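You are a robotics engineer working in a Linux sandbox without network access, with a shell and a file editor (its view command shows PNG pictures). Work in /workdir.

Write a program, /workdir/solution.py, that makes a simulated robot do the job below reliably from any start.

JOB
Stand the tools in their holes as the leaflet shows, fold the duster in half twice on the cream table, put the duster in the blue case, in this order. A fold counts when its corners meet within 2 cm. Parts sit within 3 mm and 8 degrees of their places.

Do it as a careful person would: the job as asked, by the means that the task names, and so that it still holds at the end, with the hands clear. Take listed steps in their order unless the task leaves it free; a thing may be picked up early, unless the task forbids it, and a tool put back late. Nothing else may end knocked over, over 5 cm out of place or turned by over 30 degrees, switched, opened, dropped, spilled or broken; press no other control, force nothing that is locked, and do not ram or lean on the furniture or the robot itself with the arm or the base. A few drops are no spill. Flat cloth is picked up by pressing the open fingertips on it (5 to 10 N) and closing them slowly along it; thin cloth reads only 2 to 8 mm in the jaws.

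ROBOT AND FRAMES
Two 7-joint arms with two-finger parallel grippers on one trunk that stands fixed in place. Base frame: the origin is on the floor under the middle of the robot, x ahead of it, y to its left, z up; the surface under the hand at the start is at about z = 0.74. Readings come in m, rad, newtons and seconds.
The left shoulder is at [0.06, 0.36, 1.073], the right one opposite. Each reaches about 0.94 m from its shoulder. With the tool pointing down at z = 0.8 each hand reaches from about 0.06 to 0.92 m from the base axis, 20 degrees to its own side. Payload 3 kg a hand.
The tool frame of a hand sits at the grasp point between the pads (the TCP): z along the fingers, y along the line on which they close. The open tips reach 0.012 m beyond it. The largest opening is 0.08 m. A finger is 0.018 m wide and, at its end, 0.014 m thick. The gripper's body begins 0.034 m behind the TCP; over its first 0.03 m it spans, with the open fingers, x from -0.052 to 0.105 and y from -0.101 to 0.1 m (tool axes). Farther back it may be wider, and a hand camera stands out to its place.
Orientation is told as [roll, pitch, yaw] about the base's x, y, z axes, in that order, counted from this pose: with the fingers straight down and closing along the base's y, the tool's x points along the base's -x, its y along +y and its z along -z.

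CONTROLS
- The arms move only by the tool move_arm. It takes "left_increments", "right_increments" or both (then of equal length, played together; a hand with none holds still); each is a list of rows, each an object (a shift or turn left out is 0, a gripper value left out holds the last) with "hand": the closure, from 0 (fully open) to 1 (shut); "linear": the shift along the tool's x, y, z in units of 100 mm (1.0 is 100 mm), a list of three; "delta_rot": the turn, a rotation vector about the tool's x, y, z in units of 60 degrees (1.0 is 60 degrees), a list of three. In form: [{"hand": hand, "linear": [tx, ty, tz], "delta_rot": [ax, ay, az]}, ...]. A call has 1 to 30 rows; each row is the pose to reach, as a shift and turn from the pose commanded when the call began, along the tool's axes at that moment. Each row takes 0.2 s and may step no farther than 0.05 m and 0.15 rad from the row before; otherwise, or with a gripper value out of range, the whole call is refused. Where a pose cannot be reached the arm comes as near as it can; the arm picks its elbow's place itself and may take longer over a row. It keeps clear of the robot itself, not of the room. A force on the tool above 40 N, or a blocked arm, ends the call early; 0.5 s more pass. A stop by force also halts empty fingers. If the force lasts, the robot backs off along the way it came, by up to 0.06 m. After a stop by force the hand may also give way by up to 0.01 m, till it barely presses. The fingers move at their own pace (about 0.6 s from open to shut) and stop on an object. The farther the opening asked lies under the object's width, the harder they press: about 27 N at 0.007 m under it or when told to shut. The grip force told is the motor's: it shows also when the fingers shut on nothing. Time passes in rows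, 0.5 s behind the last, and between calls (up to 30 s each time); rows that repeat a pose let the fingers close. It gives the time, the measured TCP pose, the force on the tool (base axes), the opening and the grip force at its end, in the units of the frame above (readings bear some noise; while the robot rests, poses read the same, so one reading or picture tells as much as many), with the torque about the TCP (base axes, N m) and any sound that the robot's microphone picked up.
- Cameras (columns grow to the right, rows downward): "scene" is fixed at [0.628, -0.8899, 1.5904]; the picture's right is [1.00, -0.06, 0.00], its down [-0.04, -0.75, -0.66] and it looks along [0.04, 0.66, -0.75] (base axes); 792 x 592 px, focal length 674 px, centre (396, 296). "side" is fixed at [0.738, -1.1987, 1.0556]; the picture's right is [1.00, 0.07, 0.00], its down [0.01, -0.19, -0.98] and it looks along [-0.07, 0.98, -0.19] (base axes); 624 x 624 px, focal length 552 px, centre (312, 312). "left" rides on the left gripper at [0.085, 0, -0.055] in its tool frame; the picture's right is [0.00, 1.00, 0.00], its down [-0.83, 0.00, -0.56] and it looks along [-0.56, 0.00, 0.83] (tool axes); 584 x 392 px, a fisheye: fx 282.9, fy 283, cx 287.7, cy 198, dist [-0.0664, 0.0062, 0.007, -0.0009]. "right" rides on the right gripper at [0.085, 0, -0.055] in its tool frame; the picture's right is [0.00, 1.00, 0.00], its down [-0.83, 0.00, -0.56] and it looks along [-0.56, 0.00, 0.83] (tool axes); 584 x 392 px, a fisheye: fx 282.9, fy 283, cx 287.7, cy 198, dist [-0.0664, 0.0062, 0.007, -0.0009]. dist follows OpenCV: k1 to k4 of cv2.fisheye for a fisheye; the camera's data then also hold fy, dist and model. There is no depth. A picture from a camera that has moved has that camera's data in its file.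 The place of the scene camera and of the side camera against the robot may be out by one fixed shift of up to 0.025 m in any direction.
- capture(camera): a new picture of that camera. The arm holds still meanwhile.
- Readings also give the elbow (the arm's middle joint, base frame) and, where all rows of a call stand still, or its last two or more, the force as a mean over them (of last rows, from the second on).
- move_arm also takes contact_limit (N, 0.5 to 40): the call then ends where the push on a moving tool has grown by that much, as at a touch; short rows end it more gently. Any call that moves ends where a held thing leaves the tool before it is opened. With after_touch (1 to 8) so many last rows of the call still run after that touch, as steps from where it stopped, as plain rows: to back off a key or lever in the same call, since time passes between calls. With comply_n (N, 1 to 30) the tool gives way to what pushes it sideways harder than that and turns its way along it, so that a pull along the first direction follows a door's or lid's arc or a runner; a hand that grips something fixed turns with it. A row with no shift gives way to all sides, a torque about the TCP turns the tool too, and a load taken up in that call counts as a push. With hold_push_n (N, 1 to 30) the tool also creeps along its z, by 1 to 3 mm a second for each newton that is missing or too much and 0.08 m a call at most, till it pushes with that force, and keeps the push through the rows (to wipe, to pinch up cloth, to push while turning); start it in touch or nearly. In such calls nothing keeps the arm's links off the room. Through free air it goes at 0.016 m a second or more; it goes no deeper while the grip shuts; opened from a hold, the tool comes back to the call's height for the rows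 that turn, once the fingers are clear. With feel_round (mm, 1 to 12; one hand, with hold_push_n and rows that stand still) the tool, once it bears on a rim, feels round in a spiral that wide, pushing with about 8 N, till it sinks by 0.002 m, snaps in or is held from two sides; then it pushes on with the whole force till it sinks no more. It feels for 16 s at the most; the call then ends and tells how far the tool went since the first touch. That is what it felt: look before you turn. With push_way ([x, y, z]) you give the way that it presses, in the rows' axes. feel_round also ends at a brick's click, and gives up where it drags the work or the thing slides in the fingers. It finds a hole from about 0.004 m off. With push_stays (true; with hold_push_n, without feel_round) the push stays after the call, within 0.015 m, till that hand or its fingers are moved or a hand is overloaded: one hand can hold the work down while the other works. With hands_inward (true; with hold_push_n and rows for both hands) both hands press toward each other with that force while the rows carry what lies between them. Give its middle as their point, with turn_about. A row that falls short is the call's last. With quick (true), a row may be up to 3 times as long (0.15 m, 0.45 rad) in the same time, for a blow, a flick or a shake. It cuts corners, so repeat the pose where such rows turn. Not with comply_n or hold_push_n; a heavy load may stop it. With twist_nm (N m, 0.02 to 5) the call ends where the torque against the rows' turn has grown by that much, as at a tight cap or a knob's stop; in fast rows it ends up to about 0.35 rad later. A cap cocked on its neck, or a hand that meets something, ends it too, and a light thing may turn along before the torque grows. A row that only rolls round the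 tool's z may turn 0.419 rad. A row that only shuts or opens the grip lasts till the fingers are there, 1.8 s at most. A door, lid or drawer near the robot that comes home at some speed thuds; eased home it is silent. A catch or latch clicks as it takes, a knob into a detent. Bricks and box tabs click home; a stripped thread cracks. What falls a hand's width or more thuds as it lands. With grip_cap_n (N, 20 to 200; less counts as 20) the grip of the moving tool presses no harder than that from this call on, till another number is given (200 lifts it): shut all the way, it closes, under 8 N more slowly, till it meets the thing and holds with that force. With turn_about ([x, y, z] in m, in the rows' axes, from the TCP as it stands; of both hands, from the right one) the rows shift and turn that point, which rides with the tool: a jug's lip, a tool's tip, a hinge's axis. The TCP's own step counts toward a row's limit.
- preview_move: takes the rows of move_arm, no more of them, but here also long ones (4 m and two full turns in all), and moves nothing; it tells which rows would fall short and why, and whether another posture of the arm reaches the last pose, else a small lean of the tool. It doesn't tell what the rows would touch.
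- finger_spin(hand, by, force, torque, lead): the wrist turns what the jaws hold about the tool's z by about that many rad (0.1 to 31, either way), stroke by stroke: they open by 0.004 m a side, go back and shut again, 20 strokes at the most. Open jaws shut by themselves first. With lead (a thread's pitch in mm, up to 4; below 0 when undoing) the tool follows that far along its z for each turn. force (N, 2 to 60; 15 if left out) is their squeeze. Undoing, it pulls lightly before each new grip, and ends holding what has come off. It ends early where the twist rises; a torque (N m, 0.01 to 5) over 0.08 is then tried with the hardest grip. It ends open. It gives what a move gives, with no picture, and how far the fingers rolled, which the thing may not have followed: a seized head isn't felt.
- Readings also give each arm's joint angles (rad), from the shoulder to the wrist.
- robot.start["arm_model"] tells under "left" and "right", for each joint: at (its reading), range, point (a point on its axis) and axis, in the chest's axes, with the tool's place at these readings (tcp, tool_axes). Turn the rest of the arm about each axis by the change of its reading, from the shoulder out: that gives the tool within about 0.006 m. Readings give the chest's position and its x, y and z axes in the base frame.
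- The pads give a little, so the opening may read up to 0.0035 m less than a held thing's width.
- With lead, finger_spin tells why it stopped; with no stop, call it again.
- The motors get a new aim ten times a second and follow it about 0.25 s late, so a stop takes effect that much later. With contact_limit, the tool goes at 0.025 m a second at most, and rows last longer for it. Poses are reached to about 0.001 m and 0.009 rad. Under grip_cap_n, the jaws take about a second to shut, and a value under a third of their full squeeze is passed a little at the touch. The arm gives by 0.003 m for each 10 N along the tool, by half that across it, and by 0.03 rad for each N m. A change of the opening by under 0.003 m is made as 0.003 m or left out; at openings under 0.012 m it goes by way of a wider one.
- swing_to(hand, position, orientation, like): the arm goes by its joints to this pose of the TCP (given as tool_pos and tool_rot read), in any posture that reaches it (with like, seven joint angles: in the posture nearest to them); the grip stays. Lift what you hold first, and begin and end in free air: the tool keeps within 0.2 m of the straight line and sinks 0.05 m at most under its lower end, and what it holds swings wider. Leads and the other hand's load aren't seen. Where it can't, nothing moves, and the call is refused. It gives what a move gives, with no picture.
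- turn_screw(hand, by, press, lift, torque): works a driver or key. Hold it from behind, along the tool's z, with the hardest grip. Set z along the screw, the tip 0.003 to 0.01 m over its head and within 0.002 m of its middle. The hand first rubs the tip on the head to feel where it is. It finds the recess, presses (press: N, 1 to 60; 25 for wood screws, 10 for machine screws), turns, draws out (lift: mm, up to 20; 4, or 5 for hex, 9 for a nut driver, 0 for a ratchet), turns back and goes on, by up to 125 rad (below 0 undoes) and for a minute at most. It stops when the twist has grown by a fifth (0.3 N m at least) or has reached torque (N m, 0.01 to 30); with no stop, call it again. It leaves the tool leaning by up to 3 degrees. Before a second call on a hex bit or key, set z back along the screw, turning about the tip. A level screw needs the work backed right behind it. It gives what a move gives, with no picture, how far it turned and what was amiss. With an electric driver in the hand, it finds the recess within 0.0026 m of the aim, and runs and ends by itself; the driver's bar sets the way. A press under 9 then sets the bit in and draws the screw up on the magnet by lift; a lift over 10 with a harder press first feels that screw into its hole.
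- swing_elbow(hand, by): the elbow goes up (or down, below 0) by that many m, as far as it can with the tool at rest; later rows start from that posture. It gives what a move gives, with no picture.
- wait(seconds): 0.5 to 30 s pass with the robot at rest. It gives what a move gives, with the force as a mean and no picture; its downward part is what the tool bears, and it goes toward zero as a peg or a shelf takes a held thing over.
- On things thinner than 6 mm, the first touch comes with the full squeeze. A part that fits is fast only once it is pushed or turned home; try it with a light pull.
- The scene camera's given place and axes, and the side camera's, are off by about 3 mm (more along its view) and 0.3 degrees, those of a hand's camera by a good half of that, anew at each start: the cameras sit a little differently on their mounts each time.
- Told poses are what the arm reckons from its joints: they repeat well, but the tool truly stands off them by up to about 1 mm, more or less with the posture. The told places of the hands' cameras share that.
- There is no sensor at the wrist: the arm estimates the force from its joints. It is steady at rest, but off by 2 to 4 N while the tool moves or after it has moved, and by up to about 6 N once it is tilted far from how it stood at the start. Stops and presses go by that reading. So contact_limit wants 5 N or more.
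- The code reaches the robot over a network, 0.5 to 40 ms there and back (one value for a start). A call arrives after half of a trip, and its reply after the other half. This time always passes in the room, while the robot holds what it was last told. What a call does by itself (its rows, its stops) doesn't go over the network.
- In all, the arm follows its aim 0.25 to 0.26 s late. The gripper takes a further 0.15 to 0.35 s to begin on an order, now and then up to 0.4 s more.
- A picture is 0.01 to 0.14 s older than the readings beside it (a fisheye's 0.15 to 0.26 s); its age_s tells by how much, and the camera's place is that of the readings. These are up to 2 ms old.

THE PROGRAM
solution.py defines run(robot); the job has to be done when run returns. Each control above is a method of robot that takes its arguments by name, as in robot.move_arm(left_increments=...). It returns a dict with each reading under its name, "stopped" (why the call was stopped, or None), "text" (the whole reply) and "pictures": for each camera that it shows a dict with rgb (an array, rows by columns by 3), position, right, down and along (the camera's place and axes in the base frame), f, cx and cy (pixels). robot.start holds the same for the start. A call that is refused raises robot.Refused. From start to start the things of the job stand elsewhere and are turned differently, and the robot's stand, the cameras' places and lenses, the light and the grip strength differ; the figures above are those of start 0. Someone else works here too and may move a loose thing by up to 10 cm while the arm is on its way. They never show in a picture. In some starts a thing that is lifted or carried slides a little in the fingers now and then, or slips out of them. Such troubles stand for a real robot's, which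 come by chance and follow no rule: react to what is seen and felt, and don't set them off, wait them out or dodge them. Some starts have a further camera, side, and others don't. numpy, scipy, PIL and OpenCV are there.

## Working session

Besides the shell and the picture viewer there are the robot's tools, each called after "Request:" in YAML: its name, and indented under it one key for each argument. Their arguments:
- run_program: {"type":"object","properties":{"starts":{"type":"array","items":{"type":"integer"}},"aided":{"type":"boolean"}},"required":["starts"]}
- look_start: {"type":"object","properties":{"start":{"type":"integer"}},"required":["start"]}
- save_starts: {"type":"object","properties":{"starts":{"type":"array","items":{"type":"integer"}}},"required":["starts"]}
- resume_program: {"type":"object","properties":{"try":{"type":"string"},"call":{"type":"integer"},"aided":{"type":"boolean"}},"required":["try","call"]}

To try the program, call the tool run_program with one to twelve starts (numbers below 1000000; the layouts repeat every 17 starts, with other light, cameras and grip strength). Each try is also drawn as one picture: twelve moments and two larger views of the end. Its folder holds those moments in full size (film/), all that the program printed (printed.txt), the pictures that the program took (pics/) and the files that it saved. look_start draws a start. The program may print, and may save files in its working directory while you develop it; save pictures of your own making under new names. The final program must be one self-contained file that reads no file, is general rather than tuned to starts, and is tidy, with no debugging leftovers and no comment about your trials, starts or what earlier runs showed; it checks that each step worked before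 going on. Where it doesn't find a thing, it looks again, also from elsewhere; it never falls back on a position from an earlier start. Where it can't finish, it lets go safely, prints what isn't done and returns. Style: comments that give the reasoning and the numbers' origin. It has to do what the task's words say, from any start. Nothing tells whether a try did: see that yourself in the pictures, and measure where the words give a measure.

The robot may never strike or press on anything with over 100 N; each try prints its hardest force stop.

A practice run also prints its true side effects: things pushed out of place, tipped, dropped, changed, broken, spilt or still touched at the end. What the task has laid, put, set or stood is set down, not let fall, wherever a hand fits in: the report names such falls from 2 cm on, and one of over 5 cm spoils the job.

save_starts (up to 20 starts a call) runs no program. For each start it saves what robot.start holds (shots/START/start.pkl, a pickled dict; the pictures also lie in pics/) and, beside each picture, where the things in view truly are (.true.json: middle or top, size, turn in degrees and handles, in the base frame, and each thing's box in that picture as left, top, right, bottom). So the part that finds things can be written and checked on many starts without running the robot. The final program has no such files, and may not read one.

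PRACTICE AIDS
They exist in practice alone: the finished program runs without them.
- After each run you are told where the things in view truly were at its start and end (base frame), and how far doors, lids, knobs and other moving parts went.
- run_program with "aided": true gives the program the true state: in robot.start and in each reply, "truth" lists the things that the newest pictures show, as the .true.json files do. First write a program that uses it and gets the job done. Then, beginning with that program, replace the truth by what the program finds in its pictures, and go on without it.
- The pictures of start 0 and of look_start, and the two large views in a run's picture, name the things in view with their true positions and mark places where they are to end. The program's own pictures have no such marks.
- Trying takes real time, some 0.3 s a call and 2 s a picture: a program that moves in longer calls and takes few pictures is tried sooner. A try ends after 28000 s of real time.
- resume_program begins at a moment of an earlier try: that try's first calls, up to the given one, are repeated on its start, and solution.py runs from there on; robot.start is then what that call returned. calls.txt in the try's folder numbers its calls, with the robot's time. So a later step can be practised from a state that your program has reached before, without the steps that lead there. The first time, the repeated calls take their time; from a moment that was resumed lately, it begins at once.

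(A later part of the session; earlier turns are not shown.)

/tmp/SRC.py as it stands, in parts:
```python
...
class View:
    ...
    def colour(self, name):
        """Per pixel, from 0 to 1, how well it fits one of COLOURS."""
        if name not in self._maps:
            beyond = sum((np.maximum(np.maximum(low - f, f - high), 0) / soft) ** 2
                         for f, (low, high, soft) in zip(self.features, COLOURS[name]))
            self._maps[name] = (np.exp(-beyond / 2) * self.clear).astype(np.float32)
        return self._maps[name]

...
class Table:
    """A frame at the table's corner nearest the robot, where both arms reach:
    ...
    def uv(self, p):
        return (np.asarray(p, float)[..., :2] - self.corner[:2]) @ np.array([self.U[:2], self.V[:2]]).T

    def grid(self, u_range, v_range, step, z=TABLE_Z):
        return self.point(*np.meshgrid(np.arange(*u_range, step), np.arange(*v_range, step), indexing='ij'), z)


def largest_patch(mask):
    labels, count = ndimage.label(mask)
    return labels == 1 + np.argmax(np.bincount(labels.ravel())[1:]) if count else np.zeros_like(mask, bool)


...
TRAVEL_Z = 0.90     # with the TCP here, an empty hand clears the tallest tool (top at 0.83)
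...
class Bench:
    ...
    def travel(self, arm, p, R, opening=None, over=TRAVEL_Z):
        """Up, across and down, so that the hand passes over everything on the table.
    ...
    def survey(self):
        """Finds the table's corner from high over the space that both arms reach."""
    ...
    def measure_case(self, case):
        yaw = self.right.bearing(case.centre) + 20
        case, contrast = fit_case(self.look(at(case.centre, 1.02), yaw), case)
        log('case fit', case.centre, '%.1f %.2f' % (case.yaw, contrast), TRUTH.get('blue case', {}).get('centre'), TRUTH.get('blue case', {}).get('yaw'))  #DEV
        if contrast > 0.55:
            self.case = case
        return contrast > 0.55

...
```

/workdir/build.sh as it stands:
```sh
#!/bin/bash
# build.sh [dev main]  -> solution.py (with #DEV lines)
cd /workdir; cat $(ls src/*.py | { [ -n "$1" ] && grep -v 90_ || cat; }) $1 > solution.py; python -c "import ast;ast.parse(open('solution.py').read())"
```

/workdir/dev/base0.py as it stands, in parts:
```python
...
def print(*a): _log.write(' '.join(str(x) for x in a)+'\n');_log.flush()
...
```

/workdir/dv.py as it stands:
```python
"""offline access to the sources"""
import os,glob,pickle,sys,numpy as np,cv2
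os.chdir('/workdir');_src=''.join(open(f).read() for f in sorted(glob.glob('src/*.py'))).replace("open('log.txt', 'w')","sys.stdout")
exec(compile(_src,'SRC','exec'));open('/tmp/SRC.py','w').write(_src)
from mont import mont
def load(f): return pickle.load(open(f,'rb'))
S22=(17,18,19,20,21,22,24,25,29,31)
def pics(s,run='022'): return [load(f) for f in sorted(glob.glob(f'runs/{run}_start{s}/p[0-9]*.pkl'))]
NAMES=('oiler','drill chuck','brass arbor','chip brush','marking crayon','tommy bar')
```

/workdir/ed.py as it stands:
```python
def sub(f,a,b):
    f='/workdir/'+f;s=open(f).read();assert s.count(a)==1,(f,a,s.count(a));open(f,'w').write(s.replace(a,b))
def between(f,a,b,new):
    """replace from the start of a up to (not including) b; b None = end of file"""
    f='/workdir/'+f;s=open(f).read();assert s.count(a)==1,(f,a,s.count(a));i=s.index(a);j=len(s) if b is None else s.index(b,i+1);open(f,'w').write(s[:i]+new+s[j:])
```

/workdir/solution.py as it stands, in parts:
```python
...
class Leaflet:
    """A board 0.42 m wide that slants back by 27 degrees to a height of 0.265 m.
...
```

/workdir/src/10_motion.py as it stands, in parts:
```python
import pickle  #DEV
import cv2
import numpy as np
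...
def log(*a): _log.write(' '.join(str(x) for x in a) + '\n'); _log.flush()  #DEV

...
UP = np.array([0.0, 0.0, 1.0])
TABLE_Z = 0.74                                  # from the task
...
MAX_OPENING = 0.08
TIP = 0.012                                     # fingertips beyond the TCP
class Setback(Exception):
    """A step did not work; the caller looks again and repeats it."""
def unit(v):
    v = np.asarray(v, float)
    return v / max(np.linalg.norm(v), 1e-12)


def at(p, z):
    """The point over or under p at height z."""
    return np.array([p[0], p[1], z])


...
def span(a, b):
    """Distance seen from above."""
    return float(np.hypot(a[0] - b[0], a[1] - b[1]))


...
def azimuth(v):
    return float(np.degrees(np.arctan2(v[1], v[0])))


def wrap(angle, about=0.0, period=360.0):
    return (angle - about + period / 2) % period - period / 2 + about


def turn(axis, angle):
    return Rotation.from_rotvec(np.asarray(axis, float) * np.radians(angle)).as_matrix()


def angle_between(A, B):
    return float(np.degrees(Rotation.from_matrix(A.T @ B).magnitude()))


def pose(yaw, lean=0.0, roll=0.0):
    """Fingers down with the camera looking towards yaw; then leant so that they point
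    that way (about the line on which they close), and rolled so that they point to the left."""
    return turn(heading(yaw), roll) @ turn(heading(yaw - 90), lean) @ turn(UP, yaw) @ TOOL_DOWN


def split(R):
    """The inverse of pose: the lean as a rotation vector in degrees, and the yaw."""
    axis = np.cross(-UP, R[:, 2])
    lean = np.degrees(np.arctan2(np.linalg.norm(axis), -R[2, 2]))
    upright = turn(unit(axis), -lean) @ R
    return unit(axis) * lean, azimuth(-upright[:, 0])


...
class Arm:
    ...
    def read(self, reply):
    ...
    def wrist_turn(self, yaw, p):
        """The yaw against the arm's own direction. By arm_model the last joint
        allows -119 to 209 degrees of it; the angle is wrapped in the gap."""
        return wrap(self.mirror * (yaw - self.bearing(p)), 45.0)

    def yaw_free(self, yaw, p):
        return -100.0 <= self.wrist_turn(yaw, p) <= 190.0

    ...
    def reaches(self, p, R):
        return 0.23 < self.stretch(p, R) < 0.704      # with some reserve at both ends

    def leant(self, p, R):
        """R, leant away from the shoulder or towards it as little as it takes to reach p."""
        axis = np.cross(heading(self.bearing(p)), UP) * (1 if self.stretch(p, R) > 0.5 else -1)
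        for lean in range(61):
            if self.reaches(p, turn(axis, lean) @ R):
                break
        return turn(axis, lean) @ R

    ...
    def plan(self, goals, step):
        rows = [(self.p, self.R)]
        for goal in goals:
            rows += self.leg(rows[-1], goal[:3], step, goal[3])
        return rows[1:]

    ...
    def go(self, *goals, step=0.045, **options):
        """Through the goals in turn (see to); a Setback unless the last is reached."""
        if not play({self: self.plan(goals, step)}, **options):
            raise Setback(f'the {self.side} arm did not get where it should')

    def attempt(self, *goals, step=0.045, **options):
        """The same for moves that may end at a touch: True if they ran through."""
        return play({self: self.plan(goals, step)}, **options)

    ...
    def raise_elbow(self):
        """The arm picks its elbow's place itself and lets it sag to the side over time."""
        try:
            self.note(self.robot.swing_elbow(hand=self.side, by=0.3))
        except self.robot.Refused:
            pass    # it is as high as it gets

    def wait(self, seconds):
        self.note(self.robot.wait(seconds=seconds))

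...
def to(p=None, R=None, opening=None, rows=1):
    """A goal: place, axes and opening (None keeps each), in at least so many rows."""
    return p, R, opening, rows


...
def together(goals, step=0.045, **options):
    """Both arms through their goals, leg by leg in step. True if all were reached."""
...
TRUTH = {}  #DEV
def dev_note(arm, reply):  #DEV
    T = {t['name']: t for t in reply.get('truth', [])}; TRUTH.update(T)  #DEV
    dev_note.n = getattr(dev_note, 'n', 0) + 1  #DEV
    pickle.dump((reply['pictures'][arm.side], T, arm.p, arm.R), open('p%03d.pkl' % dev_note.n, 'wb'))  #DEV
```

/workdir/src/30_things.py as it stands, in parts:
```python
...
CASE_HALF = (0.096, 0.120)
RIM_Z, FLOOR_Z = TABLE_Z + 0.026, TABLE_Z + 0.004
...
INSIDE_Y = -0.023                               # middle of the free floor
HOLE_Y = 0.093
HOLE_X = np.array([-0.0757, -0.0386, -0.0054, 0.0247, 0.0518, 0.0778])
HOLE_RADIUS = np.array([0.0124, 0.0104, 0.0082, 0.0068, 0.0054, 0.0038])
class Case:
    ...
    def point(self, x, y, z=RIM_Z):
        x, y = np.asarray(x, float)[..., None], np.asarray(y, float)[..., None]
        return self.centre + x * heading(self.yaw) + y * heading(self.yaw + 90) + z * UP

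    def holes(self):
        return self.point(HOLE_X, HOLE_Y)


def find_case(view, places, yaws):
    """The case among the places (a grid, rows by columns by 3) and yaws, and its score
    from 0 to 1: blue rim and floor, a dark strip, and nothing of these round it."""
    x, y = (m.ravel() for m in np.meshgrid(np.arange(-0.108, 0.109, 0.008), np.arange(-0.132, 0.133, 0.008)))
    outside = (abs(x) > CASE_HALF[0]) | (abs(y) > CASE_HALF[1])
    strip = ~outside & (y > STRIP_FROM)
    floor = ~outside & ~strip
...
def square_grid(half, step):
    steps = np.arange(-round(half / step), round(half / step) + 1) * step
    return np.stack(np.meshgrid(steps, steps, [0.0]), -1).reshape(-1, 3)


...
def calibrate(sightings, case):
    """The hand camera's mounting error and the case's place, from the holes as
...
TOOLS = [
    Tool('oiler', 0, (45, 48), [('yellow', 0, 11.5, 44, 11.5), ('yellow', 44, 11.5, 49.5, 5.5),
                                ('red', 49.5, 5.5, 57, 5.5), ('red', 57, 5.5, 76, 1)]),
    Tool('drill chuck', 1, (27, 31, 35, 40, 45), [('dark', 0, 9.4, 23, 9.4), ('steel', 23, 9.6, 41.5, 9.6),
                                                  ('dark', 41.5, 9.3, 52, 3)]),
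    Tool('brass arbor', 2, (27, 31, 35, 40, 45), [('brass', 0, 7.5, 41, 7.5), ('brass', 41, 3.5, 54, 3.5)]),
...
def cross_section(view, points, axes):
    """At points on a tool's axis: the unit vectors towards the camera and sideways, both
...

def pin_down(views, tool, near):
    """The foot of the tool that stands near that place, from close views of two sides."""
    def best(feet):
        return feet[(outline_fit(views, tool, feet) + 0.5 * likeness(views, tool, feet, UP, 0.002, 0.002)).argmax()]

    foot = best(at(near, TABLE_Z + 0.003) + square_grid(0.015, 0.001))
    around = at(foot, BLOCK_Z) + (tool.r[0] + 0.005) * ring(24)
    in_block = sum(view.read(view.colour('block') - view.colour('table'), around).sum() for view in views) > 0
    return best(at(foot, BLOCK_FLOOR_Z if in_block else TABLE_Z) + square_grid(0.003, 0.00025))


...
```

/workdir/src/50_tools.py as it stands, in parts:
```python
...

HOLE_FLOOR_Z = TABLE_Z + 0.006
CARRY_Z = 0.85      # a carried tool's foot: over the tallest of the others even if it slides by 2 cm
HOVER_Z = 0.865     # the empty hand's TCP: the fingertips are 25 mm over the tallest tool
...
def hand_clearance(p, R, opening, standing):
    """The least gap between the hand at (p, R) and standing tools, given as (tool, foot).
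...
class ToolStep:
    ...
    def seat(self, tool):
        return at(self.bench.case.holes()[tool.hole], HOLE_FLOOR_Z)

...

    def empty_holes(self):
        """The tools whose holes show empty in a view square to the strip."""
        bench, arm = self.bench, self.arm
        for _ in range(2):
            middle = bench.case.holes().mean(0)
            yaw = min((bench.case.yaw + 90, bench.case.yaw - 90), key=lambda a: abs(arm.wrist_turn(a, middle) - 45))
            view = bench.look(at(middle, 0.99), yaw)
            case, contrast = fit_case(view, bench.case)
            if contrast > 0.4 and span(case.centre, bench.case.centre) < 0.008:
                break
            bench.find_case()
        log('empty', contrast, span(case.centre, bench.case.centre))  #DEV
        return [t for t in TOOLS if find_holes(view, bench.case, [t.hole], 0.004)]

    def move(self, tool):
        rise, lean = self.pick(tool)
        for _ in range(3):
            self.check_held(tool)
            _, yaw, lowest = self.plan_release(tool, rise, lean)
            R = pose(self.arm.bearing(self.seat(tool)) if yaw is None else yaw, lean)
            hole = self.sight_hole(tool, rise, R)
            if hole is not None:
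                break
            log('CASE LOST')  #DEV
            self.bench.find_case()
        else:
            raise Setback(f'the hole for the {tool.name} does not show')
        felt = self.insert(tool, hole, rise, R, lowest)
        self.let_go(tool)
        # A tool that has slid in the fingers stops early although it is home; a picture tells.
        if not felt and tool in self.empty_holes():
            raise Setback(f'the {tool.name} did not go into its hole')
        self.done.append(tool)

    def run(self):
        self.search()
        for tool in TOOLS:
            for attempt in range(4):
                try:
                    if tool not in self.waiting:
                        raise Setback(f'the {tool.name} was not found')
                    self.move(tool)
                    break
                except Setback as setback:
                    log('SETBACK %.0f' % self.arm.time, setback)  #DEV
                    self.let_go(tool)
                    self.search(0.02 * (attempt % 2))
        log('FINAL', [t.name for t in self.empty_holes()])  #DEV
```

```bash
cd /workdir; python - <<'E'
from ed import *
f='src/50_tools.py'
between(f,'    def empty_holes(self):','    def move(self, tool):','''    def missing(self):
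        """The tools that do not show in their holes, in a slanting view square to the strip."""
        bench, arm = self.bench, self.arm
        if not bench.measure_case(bench.case):
            bench.find_case()
        over = at(bench.case.holes().mean(0), TRAVEL_Z)
        yaw = min((bench.case.yaw + 90, bench.case.yaw - 90), key=lambda a: abs(arm.wrist_turn(a, over) - 45))
        bench.travel(arm, over, arm.leant(over, pose(yaw)), MAX_OPENING)
        view = bench.view(arm)
        log('seated', ['%.2f' % shows_seated(view, t, self.seat(t)) for t in TOOLS])  #DEV
        return [t for t in TOOLS if shows_seated(view, t, self.seat(t)) < 0.5]

''')
sub(f,"if not felt and tool in self.empty_holes():","if not felt and tool in self.missing():")
sub(f,"[t.name for t in self.empty_holes()]","[t.name for t in self.missing()]")
sub(f,"HOLE_FLOOR_Z = TABLE_Z + 0.006\n","")
sub(f,"        return at(self.bench.case.holes()[tool.hole], HOLE_FLOOR_Z)","        return self.bench.case.seat(tool)")
f='src/30_things.py'
sub(f,"HOLE_Y = 0.093\n","HOLE_Y, HOLE_FLOOR_Z = 0.093, TABLE_Z + 0.006\n")
sub(f,'''        return self.point(HOLE_X, HOLE_Y)
''','''        return self.point(HOLE_X, HOLE_Y)

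    def seat(self, tool):
        """The foot of the tool when it stands in its hole."""
        return self.point(HOLE_X[tool.hole], HOLE_Y, HOLE_FLOOR_Z)

    def standing(self):
        return [(tool, self.seat(tool)) for tool in TOOLS]
''')
sub(f,"def pin_down(",'''def shows_seated(view, tool, seat):
    """From 0 to 1, how well the part just over the strip, where every tool is light
    against the dark foam, shows the tool's colour."""
    picks = np.flatnonzero((tool.z > 0.027) & (tool.z < 0.039))
    middles = seat + square_grid(0.003, 0.001)[:, None] + tool.z[picks, None] * UP
    front = middles + 0.8 * tool.r[picks, None] * cross_section(view, middles, UP)[0]
    return float(view.read(view.colour(tool.colour[picks[0]]), front).mean(1).max())


def pin_down(''')
E
cat > src/60_case.py <<'E'


# ----------------------------------------------------------------------------
# Sliding the case. It stands on the only part of the table that both arms reach,
# so it is slid aside for the folding and afterwards back to where it stood.
# ----------------------------------------------------------------------------

WALL_GRIP_Z = RIM_Z - 0.001     # 13 mm of the wall lie between the pads
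WALL_OPENING = 0.02
# Places on the walls' middle line, far enough from the strip for the palm to miss the
# tools, and the yaw against the case's at which the fingers close across the wall.
WALL_GRIPS = ([(x, -0.1175, 0) for x in (0.0, -0.06, 0.06)]
              + [(x, y, 90) for x in (-0.0935, 0.0935) for y in (-0.03, -0.085)])


def case_route(case, goal, turning_place, long_way=False):
    """Places of the case on its way, 15 mm or 5 degrees apart. It turns only where there is room."""
    spin = wrap(goal.yaw - case.yaw)
    spin -= 360 * np.sign(spin) * long_way
    stops = [np.r_[case.centre[:2], case.yaw], np.r_[goal.centre[:2], case.yaw + spin]]
    if abs(spin) > 20:
        stops[1:1] = np.r_[turning_place[:2], case.yaw], np.r_[turning_place[:2], case.yaw + spin]
    route = [case]
    for a, b in zip(stops, stops[1:]):
        count = 1 + int(max(span(a, b) / 0.015, abs(b[2] - a[2]) / 5))
        route += [Case(*x) for x in np.linspace(a, b, count + 1)[1:]]
    return route


def plan_slide(bench, goal, free=lambda p: 0.0):
    """The hand's poses for the wall grip that takes the case farthest towards the goal.
    free(p) is a bonus for grips with nothing beside the wall."""
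    arm, case, best = bench.right, bench.case, (-9.0, None)
    ways = (False, True) if abs(wrap(goal.yaw - case.yaw)) > 150 else (False,)
    for route in (case_route(case, goal, bench.table.point(0.41, 0.15), way) for way in ways):
        for (x, y, across), flip, lean in itertools.product(WALL_GRIPS, (0, 180), (0, 15, -15, 30, -30)):
            poses = [(c.point(x, y, WALL_GRIP_Z), pose(c.yaw + across + flip, lean)) for c in route]
            if hand_clearance(*poses[0], WALL_OPENING, case.standing()) < 0.008:
                continue
            wrist = np.unwrap([arm.wrist_turn(split(R)[1], p) for p, R in poses], period=360)
            fine = [arm.reaches(p, R) and -100 <= w <= 190 and bench.room(p, R) > 0.01
                    for (p, R), w in zip(poses, wrist)]
            count = (fine + [False]).index(False)
            worth = count / len(poses) - 0.002 * abs(lean) - 0.1 * np.hypot(x, y) + free(poses[0][0])
            if count > 1 and worth > best[0]:
                best = worth, poses[:count]
                dev = x, y, flip, lean, count, len(poses)  #DEV
    if best[1] is None:
        raise Setback('no wall of the case can be reached')
    log('slide plan', dev)  #DEV
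    return best[1]


def slide_case(bench, goal, free=lambda p: 0.0):
    """Slides the case by one of its walls until a picture shows it at the goal."""
    arm = bench.right
    for _ in range(6):
        if span(bench.case.centre, goal.centre) < 0.012 and abs(wrap(bench.case.yaw - goal.yaw)) < 6:
            return
        poses = plan_slide(bench, goal, free)
        p, R = poses[0]
        bench.travel(arm, at(p, RIM_Z + 0.025), R, WALL_OPENING)
        if arm.attempt(to(p, R, rows=8), contact_limit=6):
            arm.attempt(to(opening=0.0), to())
            log('wall', arm.width, arm.force)  #DEV
            if 0.002 < arm.width < 0.009:       # the wall is 4 to 5 mm thick
                arm.attempt(*(to(p, R) for p, R in poses[1:]), to())
                log('slid', arm.width, arm.force, arm.p - poses[-1][0])  #DEV
        # The case has moved with the hand as far as that got.
        reached = min(poses, key=lambda q: span(q[0], arm.p) + 0.002 * angle_between(q[1], arm.R))
        spin = split(reached[1])[1] - split(poses[0][1])[1]
        centre = reached[0] + turn(UP, spin) @ (bench.case.centre - poses[0][0])
        arm.attempt(to(opening=WALL_OPENING), to(), to(arm.p + 0.03 * UP, rows=2))
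        if not bench.measure_case(Case(*centre[:2], bench.case.yaw + spin)):
            bench.find_case()
        log('case at', bench.table.uv(bench.case.centre), wrap(bench.case.yaw - bench.table.yaw), 'expected', bench.table.uv(centre), '%.0f s' % arm.time)  #DEV
    raise Setback('the case could not be slid to its place')
E
cat > src/70_duster.py <<'E'


# ----------------------------------------------------------------------------
# Steps 2 and 3: the duster. Places are (u, v) in the table's frame, and so are yaws.
# ----------------------------------------------------------------------------

SIDE = 0.287                    # the duster's edge, measured in pictures of it lying flat
CLOTH_Z = TABLE_Z + 0.004       # the top of one layer
PINCH_OPENING = 0.06
BITE = 0.012                    # a corner is pinched this far from its tip
CELL = 0.002


def across(direction):
    return np.array([-direction[1], direction[0]])


class Outline:
    """The duster as one picture shows it, laid on a grid of the table."""

    def __init__(self, view, table, z=CLOTH_Z):
        places = table.grid((-0.1, 0.72), (-0.1, 0.64), CELL, z)
        self.view, self.places, self.cells = view, places, table.uv(places)
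        yellow = ndimage.binary_opening(view.read(view.colour('yellow'), places) > 0.5, iterations=2)
        self.mask = ndimage.binary_fill_holes(largest_patch(yellow))
        self.points = self.cells[self.mask]
        self.area = len(self.points) * CELL ** 2
        if self.area < 0.004:       # the oiler shows as less than half of this, the tightest heap as more
            raise Setback('the duster is not in the picture')
        self.rim = self.cells[self.mask & ~ndimage.binary_erosion(self.mask)]

    def tip(self, direction):
        reach = self.points @ unit(direction)
        return self.points[reach > reach.max() - CELL].mean(0)

    def inward(self, tip):
        """The line that halves the cloth's angle at a tip."""
        near = self.points[np.linalg.norm(self.points - tip, axis=1) < 0.035]
        return unit(near.mean(0) - tip)

    def depth(self):
        """For each point of the duster, its distance from the rim."""
        return ndimage.distance_transform_edt(self.mask)[self.mask] * CELL


class DusterStep:
    def __init__(self, bench):
        self.bench, self.table = bench, bench.table
        self.left, self.right = bench.left, bench.right
        self.home = Case(*bench.case.centre[:2], bench.case.yaw)

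    # -- looking and taking hold

    def axes(self, yaw, lean=0.0, roll=0.0):
        return pose(self.table.yaw + yaw, lean, roll)

    def look(self, u, v, z=1.08):
        outline = Outline(self.bench.look(self.table.point(u, v - 0.04, z), self.table.yaw + 90), self.table)
        self.dev('look area %.2f' % (outline.area / SIDE ** 2))  #DEV
        return outline

    def dev(self, *a):  #DEV
        T = TRUTH.get('duster'); C = T and np.c_[self.table.uv(T['own_corners']), np.array(T['own_corners'])[:, 2] - TABLE_Z]  #DEV
        log('[%.0f p%d]' % (self.right.time, dev_note.n), *a, T and np.round(C * 1000).astype(int).tolist(), 'w %.4f %.4f' % (self.left.width, self.right.width), 'elb %.2f %.2f' % (self.left.elbow[2], self.right.elbow[2]))  #DEV

    def approach(self, arm, place, yaw, opening, slack):
        """Puts the open fingertips on the cloth, with the camera looking along yaw or against
        it, give or take slack; the hand leans no more than its reach asks for."""
        bench, best = self.bench, (-np.inf, None)
        tips = self.table.point(*place)
        for offset, flip, lean in itertools.product(range(-slack, slack + 1, 15), (0, 180), (0, 10, -10, 20, -20, 30, -30, 40)):
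            R = self.axes(yaw + offset + flip, lean)
            p = tips - TIP * R[:, 2]
            if arm.yaw_free(split(R)[1], p) and arm.reaches(p, R) and arm.reaches(p + 0.05 * UP, R):
                room = min(hand_clearance(p, R, opening, bench.case.standing()), bench.room(p, R), 0.015)
                worth = 1e4 * room - abs(offset) - abs(lean) - 0.05 * abs(arm.wrist_turn(split(R)[1], p))
                if room > 0.003 and worth > best[0]:
                    best = worth, (p, R)
        if best[1] is None:
            raise Setback(f'the {arm.side} hand cannot get at the duster there')
        p, R = best[1]
        bench.travel(arm, at(p, TABLE_Z + 0.06), R, opening)
        arm.go(to(at(p, TABLE_Z + 0.04), R, rows=2))    # the fingertips are still over the rim's height
        return p, R

    def grab(self, outline):
        """A handful from the middle of the heap, away from the case's walls. The fingers close
        along the wooden block's length, so that they cannot take that as well."""
        arm, case = self.right, self.bench.case
        xy = abs(Table(case.centre, case.yaw).uv(self.table.point(*outline.points.T))) - CASE_HALF
        place = outline.points[(outline.depth() + 2 * np.minimum(xy.max(1) - 0.055, 0)).argmax()]
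        p, R = self.approach(arm, place, 90, 0.064, 15 if place[1] > 0.26 else 90)
        arm.attempt(to(at(p, TABLE_Z + 0.02), R, rows=5), contact_limit=6)
        arm.attempt(to(opening=0.0), to(), to())
        self.dev('grab', place, arm.p[2])  #DEV
        if not 0.001 < arm.width < 0.04:
            raise Setback('the hand did not get hold of the duster')

    def pinch(self, arm, place, yaw, slack=30):
        """The task's way to pick up flat cloth: press the open fingertips on it and close slowly."""
        p, R = self.approach(arm, place, yaw, PINCH_OPENING, slack)
        arm.attempt(to(at(p, TABLE_Z + 0.005), R, rows=12), contact_limit=6)
        touch = arm.p[2]  #DEV
        press = {'hold_push_n': 7, 'push_way': (arm.R.T @ -UP).tolist()}
        closing = [to(opening=w) for w in np.arange(PINCH_OPENING - 0.004, 0.011, -0.004)]
        if not arm.attempt(to(rows=2), *closing, to(opening=0.0, rows=3), **press):
            arm.attempt(to(opening=0.0, rows=3), **press)
        self.dev('pinch', arm.side, place, 'yaw %.0f' % wrap(split(R)[1] - self.table.yaw), 'touch %.4f' % touch)  #DEV
        self.check_held(arm)

    def pinch_tip(self, arm, outline, tip):
        inward = outline.inward(tip)
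        self.pinch(arm, tip + BITE * inward, azimuth(inward))

    def check_held(self, *arms):
        for arm in arms:
            if arm.width < 0.0008:      # a pinch of one layer reads 0.002
                raise Setback(f'the {arm.side} hand does not hold the duster')

    def let_go(self, *arms):
        together({arm: [to(opening=0.04, rows=4), to(at(arm.p, arm.p[2] + 0.03), rows=2),
                        to(at(arm.p, max(arm.p[2] + 0.04, TRAVEL_Z - 0.03)), opening=MAX_OPENING)] for arm in arms})

    def move(self, arm, *stations, step=0.045):
        """One hand through stations (u, v, z, yaw), leaning as its reach asks for."""
        goals = [to(self.table.point(u, v, z), self.axes(yaw)) for u, v, z, yaw in stations]
        arm.go(*(to(p, arm.leant(p, R)) for p, R, _ in arm.plan(goals, step)), step=step + 0.001)

    def step_aside(self, arm):
        """Out of the other arm's way and its pictures."""
        u, v, yaw = (0.5, -0.03, 45) if arm is self.right else (-0.2, 0.3, 0)
        p = self.table.point(u, v, 1.0)
        self.bench.travel(arm, p, arm.leant(p, self.axes(yaw)))
        arm.raise_elbow()

    def carry(self, spacing, *stations, step=0.045):
        """Both hands, spacing apart along u, through stations (the left one's u, v, z, roll)."""
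        return together({arm: [to(self.table.point(u + shift, v, z), self.axes(0, lean, roll)) for u, v, z, roll in stations]
                         for arm, shift, lean in ((self.left, 0, 10), (self.right, spacing, 0))}, step)

    # -- making room

    def make_room(self):
        """The heap goes to the back, and the case to where the heap lay, with its strip at the back."""
        arm = self.right
        self.grab(self.look(0.36, 0.2))
        self.move(arm, (*self.table.uv(arm.p), 1.17, 70), (0.11, 0.49, 1.15, 80))
        arm.wait(1)
        self.move(arm, (0.11, 0.49, 0.95, 80), (0.14, 0.43, 0.79, 80), step=0.025)
        self.let_go(arm)
        slide_case(self.bench, Case(*self.table.point(0.455, 0.15)[:2], self.table.yaw))

    # -- spreading

    def lay_tail(self):
        """The right hand lets the duster hang and lays it out towards the back.
        What hung lowest, as a rule a corner, then lies in front where the left hand reaches."""
        arm = self.right
        self.move(arm, (*self.table.uv(arm.p), 1.0, 80), (0.12, 0.06, 1.17, 80))
        arm.wait(1)
        self.check_held(arm)
        self.move(arm, (0.12, 0.08, 1.10, 80), (0.11, 0.36, 0.82, 80), (0.11, 0.45, 0.79, 80), step=0.03)
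        self.let_go(arm)

    def lay_kite(self):
        """The same by the left hand towards the near end; it keeps its hold."""
        arm = self.left
        self.move(arm, (*self.table.uv(arm.p), 0.95, 0), (0.12, 0.17, 1.19, 0), (0.28, 0.15, 1.17, 0))
        arm.wait(1)
        self.check_held(arm)
        self.move(arm, (0.28, 0.15, 1.12, 0), (-0.05, 0.19, 0.84, 0), (-0.11, 0.2, 0.82, 0), step=0.025)

    def hold_corner(self):
        """Until the left hand holds a corner, as shown by the length that lies out from it.
        Returns the outline and the opposite corner."""
        self.grab(self.look(0.16, 0.3, 1.12))
        for _ in range(3):
            self.lay_tail()
            outline = self.look(0.12, 0.17)
            self.step_aside(self.right)
            self.pinch_tip(self.left, outline, outline.tip((0, -1)))
            self.lay_kite()
            outline = self.look(0.22, 0.16)
            tip = outline.tip((1, 0))
            length = np.linalg.norm(self.table.point(*tip) - self.left.p)
            log('kite', tip, length)  #DEV
            if length > 0.365:      # from a bite to the opposite corner it is 0.39 m
                return outline, tip
            self.move(self.left, (0.03, 0.2, 0.775, 0))
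            self.let_go(self.left)
            self.step_aside(self.left)
            outline = self.look(0.15, 0.16)
            self.pinch_tip(self.right, outline, outline.tip((1, 0)))
        raise Setback('no corner of the duster was found')

    def spread(self):
        left, right, table = self.left, self.right, self.table
        outline, tip = self.hold_corner()
        # Hung between the held corner and a point on a hem near the opposite one, the duster
        # has one of the two remaining corners 6 cm lower than the other.
        axis = unit(tip - table.uv(left.p))
        ring_ = outline.rim[abs(np.linalg.norm(outline.rim - tip, axis=1) - 0.08) < 0.004]
        hem = ring_[abs((ring_ - tip) @ across(axis)).argmax()]
        self.pinch(right, hem, azimuth(hem - table.uv(left.p)))
        spacing = np.linalg.norm(right.p - left.p)
        self.carry(spacing, (-0.06, 0.15, 0.9, 0), (-0.06, 0.12, 1.06, 0), (-0.06, 0.04, 1.02, 0))
        self.check_held(left, right)
        self.carry(spacing, (-0.06, 0.05, 0.97, 0), (-0.06, 0.24, 0.82, 0), (-0.06, 0.31, 0.785, 10), step=0.025)
        self.let_go(right)
        outline = self.look(0.2, 0.14)
        self.pinch_tip(right, outline, outline.tip((0, -1)))
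        self.draw_on(0.26, 0.03, 0.345, 0.79)
        self.let_go(left, right)
        self.step_aside(left)

    def draw_on(self, spacing, u, v, z):
        """Both hands hang the duster before the table's front edge and draw it onto the top,
        up to v. The edge smooths out the lower corners, which would land tucked under."""
        self.carry(spacing, (u, 0.14, 0.93, 0), (u, 0.08, 1.05, 0))
        self.check_held(self.left, self.right)
        self.carry(spacing, (u, -0.04, 1.05, -25), step=0.03)
        self.carry(spacing, (u, -0.035, 0.86, -25), step=0.03)
        self.dev('hung', self.table.uv(self.left.p), self.table.uv(self.right.p))  #DEV
        self.carry(spacing, (u, 0.13, 0.83, 0), (u, v, z, 15), step=0.02)
        self.check_held(self.left, self.right)
E
sed -i 's/^import cv2$/import itertools\n\nimport cv2/' src/10_motion.py
cat > dev/m3.py <<'E'

def start(robot):
    b=Bench(robot)
    if robot.start['time']>1:
        b.table,b.leaflet,b.case,b.mount,b.tint=None,None,None,b.mount,b.tint
    v=b.survey();b.find_case(v)
    if robot.start['time']<1: b.calibrate();ToolStep(b).run()
    log('TOOLS END',b.right.time);return b
def run(robot):
    b=start(robot);D=DusterStep(b)
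    try:
        D.make_room()
        for k in range(2):
            try:
                D.spread();D.look(0.15,0.17);log('SPREAD')
            except Setback as e:
                log('SETBACK',e);D.let_go(D.left,D.right);D.step_aside(D.left)
    except Setback as e: log('SETBACK',e)
E
./build.sh dev/m3.py; python - <<'E'
from dv import *
E
```

```text
(no output)
```

```bash
cd /workdir; head -5 runs/026_start40/calls.txt | cut -c1-200; tail -2 runs/026_start40/calls.txt | cut -c1-200
cat > dev/state.py <<'E'

STATE=None
def mark(b,tag,home=None):
    c=lambda x:x and [float(x.centre[0]),float(x.centre[1]),float(x.yaw)]
    t=lambda x:[float(x.corner[0]),float(x.corner[1]),float(x.yaw)]
    b.right.wait(0.5)
    log('STATE',tag,repr(dict(time=float(b.right.time),table=t(b.table),leaflet=b.leaflet and t(b.leaflet.frame),case=c(b.case),home=c(home),mount=b.mount['right'].round(5).tolist(),
        tint={k:None if v is None else [float(x) for x in v] for k,v in b.tint.items()})))
def start(robot):
    b=Bench(robot)
    if STATE:
        S=STATE;b.table=Table(S['table'][:2],S['table'][2]);b.leaflet=S['leaflet'] and Leaflet(S['leaflet'][:2],S['leaflet'][2]);b.case=Case(*S['case'])
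        b.mount['right']=np.array(S['mount']);b.tint={k:None if v is None else np.array(v,np.float32) for k,v in S['tint'].items()}
        D=DusterStep(b)
        if S['home']: D.home=Case(*S['home'])
        return b,D,S['tag']
    v=b.survey();b.find_case(v);b.calibrate();ToolStep(b).run();D=DusterStep(b);mark(b,'tools',D.home);return b,D,'tools'
E
cat > rs.py <<'E'
"""rs.py TRY TAG MAIN [n]: builds solution.py to resume at the n-th STATE TAG of TRY; prints the call"""
import sys,re,os
tr,tag,main=sys.argv[1:4];n=int(sys.argv[4]) if len(sys.argv)>4 else 0
S=eval([l.split(' ',2)[2] for l in open(f'runs/{tr}/log.txt') if l.startswith(f'STATE {tag} ')][n]);S['tag']=tag
os.system(f'./build.sh {main}');s=open('solution.py').read().replace('STATE=None','STATE='+repr(S));open('solution.py','w').write(s)
print([l[:60] for l in open(f'runs/{tr}/calls.txt') if 'wait' in l and any(abs(float(x)-S['time'])<0.06 for x in re.findall(r'\d+\.\d+',l[:40]))],S['time'])
E
cat > build.sh <<'E'
#!/bin/bash
# build.sh [dev main]  -> solution.py (with #DEV lines)
cd /workdir; if [ -n "$1" ]; then cat $(ls src/*.py | grep -v 90_) dev/state.py $1; else cat src/*.py; fi > solution.py; python -c "import ast;ast.parse(open('solution.py').read())"
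E
cat > dev/m3.py <<'E'

def run(robot):
    b,D,tag=start(robot)
    try:
        if tag=='tools': D.make_room();mark(b,'room',D.home)
        for k in range(2):
            try:
                D.spread();D.look(0.15,0.17);mark(b,'spread',D.home)
            except Setback as e:
                log('SETBACK',e);D.let_go(D.left,D.right);D.step_aside(D.left)
    except Setback as e: log('SETBACK',e)
E
./build.sh dev/m3.py
```

```text
1 3.3 s move_arm
2 5.5 s move_arm
3 6.5 s wait
4 6.6 s capture
5 9.1 s move_arm
138 249.9 s wait
139 249.9 s capture
```

Request:
run_program:
  starts: [40,42,43,45,51,48]
  aided: true

```text
start 40: the program ran to its end; ended at 606 s after 318 calls; force stops 8, the hardest at 40 N; side effects: none; picture: runs/028_start40/film.png
truly, at the start (base frame, m): blue case middle [0.444, -0.255, 0.753], turned 57.0 degrees; oiler middle [0.454, -0.042, 0.778], turned -15.0 degrees; drill chuck middle [0.633, -0.075, 0.766], turned 101.0 degrees; brass arbor middle [0.527, -0.13, 0.767], turned 3.0 degrees; chip brush middle [0.477, 0.003, 0.787], turned -45.0 degrees; marking crayon middle [0.571, -0.091, 0.781], turned -45.0 degrees; tommy bar middle [0.525, -0.046, 0.778], turned -45.0 degrees; duster middle [0.665, -0.304, 0.76], its own corners [[0.668, -0.208, 0.745], [0.714, -0.284, 0.741], [0.705, -0.365, 0.768], [0.573, -0.279, 0.745]], 21% lying open; cream table top [0.887, -0.435, 0.74], turned -45.0 degrees; blue case inside top [0.463, -0.267, 0.744], turned 57.0 degrees; tool block middle [0.535, -0.055, 0.749], turned -45.0 degrees; leaflet middle [0.9, -0.15, 0.873], turned -47.0 degrees
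truly, at the end (base frame, m): blue case middle [0.623, -0.416, 0.753], turned -44.0 degrees; oiler middle [0.634, -0.296, 0.784], turned -46.0 degrees; drill chuck middle [0.66, -0.323, 0.772], turned 160.0 degrees; brass arbor middle [0.684, -0.345, 0.773], turned 54.0 degrees; chip brush middle [0.706, -0.366, 0.787], turned -18.0 degrees; marking crayon middle [0.725, -0.385, 0.781], turned 16.0 degrees; tommy bar middle [0.523, -0.096, 0.756], turned 13.0 degrees; duster middle [0.295, -0.19, 0.763], its own corners [[0.249, -0.132, 0.747], [0.386, -0.212, 0.741], [0.24, -0.217, 0.741], [0.264, -0.157, 0.775]], 19% lying open; cream table top [0.887, -0.435, 0.74], turned -45.0 degrees; blue case inside top [0.607, -0.432, 0.744], turned -44.0 degrees; tool block middle [0.534, -0.055, 0.749], turned -45.0 degrees

start 42: the program ran to its end; ended at 323 s after 154 calls; force stops 0; side effects: none; picture: runs/028_start42/film.png
truly, at the start (base frame, m): blue case middle [0.442, -0.234, 0.753], turned 143.0 degrees; oiler middle [0.424, -0.027, 0.778], turned 161.0 degrees; drill chuck middle [0.5, -0.062, 0.766], turned 56.0 degrees; brass arbor middle [0.599, -0.105, 0.767], turned -112.0 degrees; chip brush middle [0.522, 0.025, 0.787], turned -45.0 degrees; marking crayon middle [0.617, -0.069, 0.781], turned -45.0 degrees; tommy bar middle [0.572, -0.024, 0.778], turned -45.0 degrees; duster middle [0.624, -0.335, 0.756], its own corners [[0.644, -0.23, 0.749], [0.683, -0.308, 0.741], [0.647, -0.399, 0.741], [0.51, -0.345, 0.749]], 32% lying open; cream table top [0.887, -0.435, 0.74], turned -45.0 degrees; blue case inside top [0.456, -0.216, 0.744], turned 143.0 degrees; tool block middle [0.581, -0.033, 0.749], turned -45.0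 degrees
truly, at the end (base frame, m): blue case middle [0.443, -0.241, 0.753], turned 143.0 degrees; oiler middle [0.447, -0.361, 0.784], turned 120.0 degrees; drill chuck middle [0.417, -0.338, 0.772], turned -22.0 degrees; brass arbor middle [0.391, -0.318, 0.773], turned 127.0 degrees; chip brush middle [0.367, -0.3, 0.787], turned -115.0 degrees; marking crayon middle [0.344, -0.283, 0.781], turned -143.0 degrees; tommy bar middle [0.324, -0.268, 0.778], turned -102.0 degrees; duster middle [0.662, -0.389, 0.764], its own corners [[0.581, -0.303, 0.741], [0.706, -0.397, 0.741], [0.641, -0.442, 0.748], [0.644, -0.418, 0.741]], 26% lying open; cream table top [0.887, -0.435, 0.74], turned -45.0 degrees; blue case inside top [0.457, -0.222, 0.744], turned 143.0 degrees; blue work t-shirt middle [0.898, -0.534, 0.784], its own corners (two of the hem, then the upper outer ends) [[0.838, -0.605, 0.743], [0.893, -0.514, 0.742], [0.928, -0.678, 0.752], [0.808, -0.54, 0.741]], the middle of its top edge [0.997, -0.479, 0.745], 12% lying open; leaflet middle [0.915, -0.163, 0.873], turned -44.0 degrees

start 43: the program ran to its end; ended at 339 s after 195 calls; force stops 0; side effects: wiper on the floor; picture: runs/028_start43/film.png
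truly, at the start (base frame, m): blue case middle [0.485, -0.133, 0.753], turned -35.0 degrees; oiler middle [0.594, 0.093, 0.778], turned 102.0 degrees; drill chuck middle [0.708, -0.004, 0.766], turned 119.0 degrees; brass arbor middle [0.641, 0.067, 0.767], turned 103.0 degrees; chip brush middle [0.546, 0.063, 0.787], turned -43.0 degrees; marking crayon middle [0.642, -0.029, 0.781], turned -43.0 degrees; tommy bar middle [0.596, 0.015, 0.778], turned -43.0 degrees; duster middle [0.707, -0.29, 0.761], its own corners [[0.717, -0.188, 0.741], [0.761, -0.271, 0.741], [0.717, -0.361, 0.789], [0.643, -0.241, 0.75]], 22% lying open; cream table top [0.958, -0.364, 0.74], turned -45.0 degrees; blue case inside top [0.472, -0.152, 0.744], turned -35.0 degrees; tool block middle [0.605, 0.006, 0.749], turned -43.0 degrees; leaflet middle [0.948, -0.115, 0.873], turned -40.0 degrees
truly, at the end (base frame, m): blue case middle [0.689, -0.345, 0.753], turned -44.0 degrees; oiler middle [0.7, -0.225, 0.784], turned 93.0 degrees; drill chuck middle [0.727, -0.251, 0.772], turned -170.0 degrees; brass arbor middle [0.75, -0.275, 0.773], turned 164.0 degrees; chip brush middle [0.771, -0.294, 0.787], turned -13.0 degrees; marking crayon middle [0.791, -0.314, 0.781], turned 28.0 degrees; tommy bar middle [0.81, -0.332, 0.778], turned -22.0 degrees; duster middle [0.304, 0.151, 0.019], its own corners [[0.335, 0.063, 0.001], [0.415, 0.121, 0.013], [0.345, 0.208, 0.012], [0.232, 0.161, 0.001]], 21% lying open; cream table top [0.958, -0.364, 0.74], turned -45.0 degrees; blue case inside top [0.673, -0.361, 0.744], turned -44.0 degrees; tool block middle [0.605, 0.006, 0.749], turned -43.0 degrees; leaflet middle [0.948, -0.115, 0.873], turned -40.0 degrees

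start 45: the program ran to its end; ended at 484 s after 248 calls; force stops 2, the hardest at 40 N; side effects: none; picture: runs/028_start45/film.png
truly, at the start (base frame, m): blue case middle [0.486, -0.056, 0.753], turned -49.0 degrees; oiler middle [0.595, 0.219, 0.778], turned -130.0 degrees; drill chuck middle [0.619, 0.073, 0.772], turned -45.0 degrees; brass arbor middle [0.686, 0.084, 0.767], turned 135.0 degrees; chip brush middle [0.547, 0.144, 0.787], turned -45.0 degrees; marking crayon middle [0.641, 0.05, 0.781], turned -45.0 degrees; tommy bar middle [0.596, 0.095, 0.778], turned -45.0 degrees; duster middle [0.717, -0.157, 0.763], its own corners [[0.711, -0.062, 0.755], [0.773, -0.138, 0.741], [0.732, -0.224, 0.741], [0.668, -0.1, 0.756]], 21% lying open; cream table top [0.958, -0.293, 0.74], turned -45.0 degrees; blue case inside top [0.468, -0.071, 0.744], turned -49.0 degrees; tool block middle [0.605, 0.086, 0.749], turned -45.0 degrees
truly, at the end (base frame, m): blue case middle [0.69, -0.275, 0.753], turned -44.0 degrees; oiler middle [0.701, -0.155, 0.784], turned -145.0 degrees; drill chuck middle [0.727, -0.181, 0.772], turned 77.0 degrees; brass arbor middle [0.751, -0.204, 0.773], turned -67.0 degrees; chip brush middle [0.773, -0.225, 0.787], turned -19.0 degrees; marking crayon middle [0.792, -0.244, 0.781], turned 19.0 degrees; tommy bar middle [0.811, -0.262, 0.778], turned 80.0 degrees; duster middle [0.569, -0.018, 0.746], its own corners [[0.556, 0.183, 0.754], [0.773, -0.003, 0.751], [0.582, -0.226, 0.745], [0.363, -0.029, 0.741]], 97% lying open; cream table top [0.958, -0.293, 0.74], turned -45.0 degrees; blue case inside top [0.674, -0.291, 0.744], turned -44.0 degrees; tool block middle [0.605, 0.086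, 0.749], turned -45.0 degrees; leaflet middle [0.955, -0.041, 0.873], turned -50.0 degrees

start 51: the program ran to its end; ended at 842 s after 410 calls; force stops 12, the hardest at 40 N; side effects: none; picture: runs/028_start51/film.png
truly, at the start (base frame, m): blue case middle [0.539, -0.242, 0.753], turned 122.0 degrees; oiler middle [0.638, 0.034, 0.778], turned -115.0 degrees; drill chuck middle [0.712, -0.083, 0.766], turned 164.0 degrees; brass arbor middle [0.765, -0.104, 0.767], turned 131.0 degrees; chip brush middle [0.583, -0.033, 0.787], turned -45.0 degrees; marking crayon middle [0.677, -0.127, 0.781], turned -45.0 degrees; tommy bar middle [0.631, -0.081, 0.778], turned -45.0 degrees; duster middle [0.742, -0.396, 0.761], its own corners [[0.752, -0.294, 0.741], [0.797, -0.377, 0.741], [0.753, -0.467, 0.789], [0.679, -0.347, 0.75]], 22% lying open; cream table top [0.993, -0.47, 0.74], turned -45.0 degrees; blue case inside top [0.558, -0.23, 0.744], turned 122.0 degrees; tool block middle [0.641, -0.091, 0.749], turned -45.0 degrees
truly, at the end (base frame, m): blue case middle [0.729, -0.448, 0.753], turned -43.0 degrees; oiler middle [0.738, -0.329, 0.784], turned 31.0 degrees; drill chuck middle [0.765, -0.354, 0.772], turned 128.0 degrees; brass arbor middle [0.789, -0.377, 0.773], turned -91.0 degrees; chip brush middle [0.811, -0.398, 0.787], turned 71.0 degrees; marking crayon middle [0.831, -0.416, 0.781], turned 51.0 degrees; tommy bar middle [0.85, -0.434, 0.778], turned 39.0 degrees; duster middle [0.451, -0.147, 0.724], its own corners [[0.438, -0.061, 0.569], [0.422, -0.224, 0.741], [0.537, -0.3, 0.749], [0.469, -0.1, 0.742]], 28% lying open; cream table top [0.993, -0.47, 0.74], turned -45.0 degrees; blue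 case inside top [0.714, -0.465, 0.744], turned -43.0 degrees; tool block middle [0.638, -0.094, 0.749], turned -44.0 degrees

start 48: the program ran to its end; ended at 460 s after 225 calls; force stops 1, the hardest at 40 N; side effects: none; picture: runs/028_start48/film.png
truly, at the start (base frame, m): blue case middle [0.594, -0.139, 0.753], turned -50.0 degrees; oiler middle [0.663, 0.123, 0.778], turned 77.0 degrees; drill chuck middle [0.695, 0.072, 0.766], turned -57.0 degrees; brass arbor middle [0.494, -0.049, 0.767], turned -24.0 degrees; chip brush middle [0.618, 0.073, 0.787], turned -45.0 degrees; marking crayon middle [0.712, -0.021, 0.781], turned -45.0 degrees; tommy bar middle [0.667, 0.025, 0.778], turned -45.0 degrees; duster middle [0.749, -0.279, 0.757], its own corners [[0.754, -0.169, 0.741], [0.81, -0.247, 0.741], [0.743, -0.345, 0.741], [0.667, -0.258, 0.764]], 25% lying open; cream table top [1.029, -0.364, 0.74], turned -45.0 degrees; blue case inside top [0.576, -0.153, 0.744], turned -50.0 degrees; tool block middle [0.676, 0.015, 0.749], turned -45.0 degrees
truly, at the end (base frame, m): blue case middle [0.762, -0.343, 0.753], turned -44.0 degrees; oiler middle [0.772, -0.223, 0.784], turned 64.0 degrees; drill chuck middle [0.8, -0.25, 0.772], turned -170.0 degrees; brass arbor middle [0.823, -0.273, 0.773], turned 24.0 degrees; chip brush middle [0.845, -0.293, 0.787], turned -13.0 degrees; marking crayon middle [0.865, -0.312, 0.781], turned -9.0 degrees; tommy bar middle [0.883, -0.33, 0.778], turned 82.0 degrees; duster middle [0.664, -0.098, 0.746], its own corners [[0.459, -0.116, 0.741], [0.672, -0.295, 0.742], [0.862, -0.094, 0.766], [0.652, 0.103, 0.762]], 93% lying open; cream table top [1.029, -0.364, 0.74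], turned -45.0 degrees; blue case inside top [0.747, -0.359, 0.744], turned -44.0 degrees; tool block middle [0.676, 0.016, 0.749], turned -45.0 degrees; leaflet middle [1.038, -0.128, 0.873], turned -42.0 degrees
```

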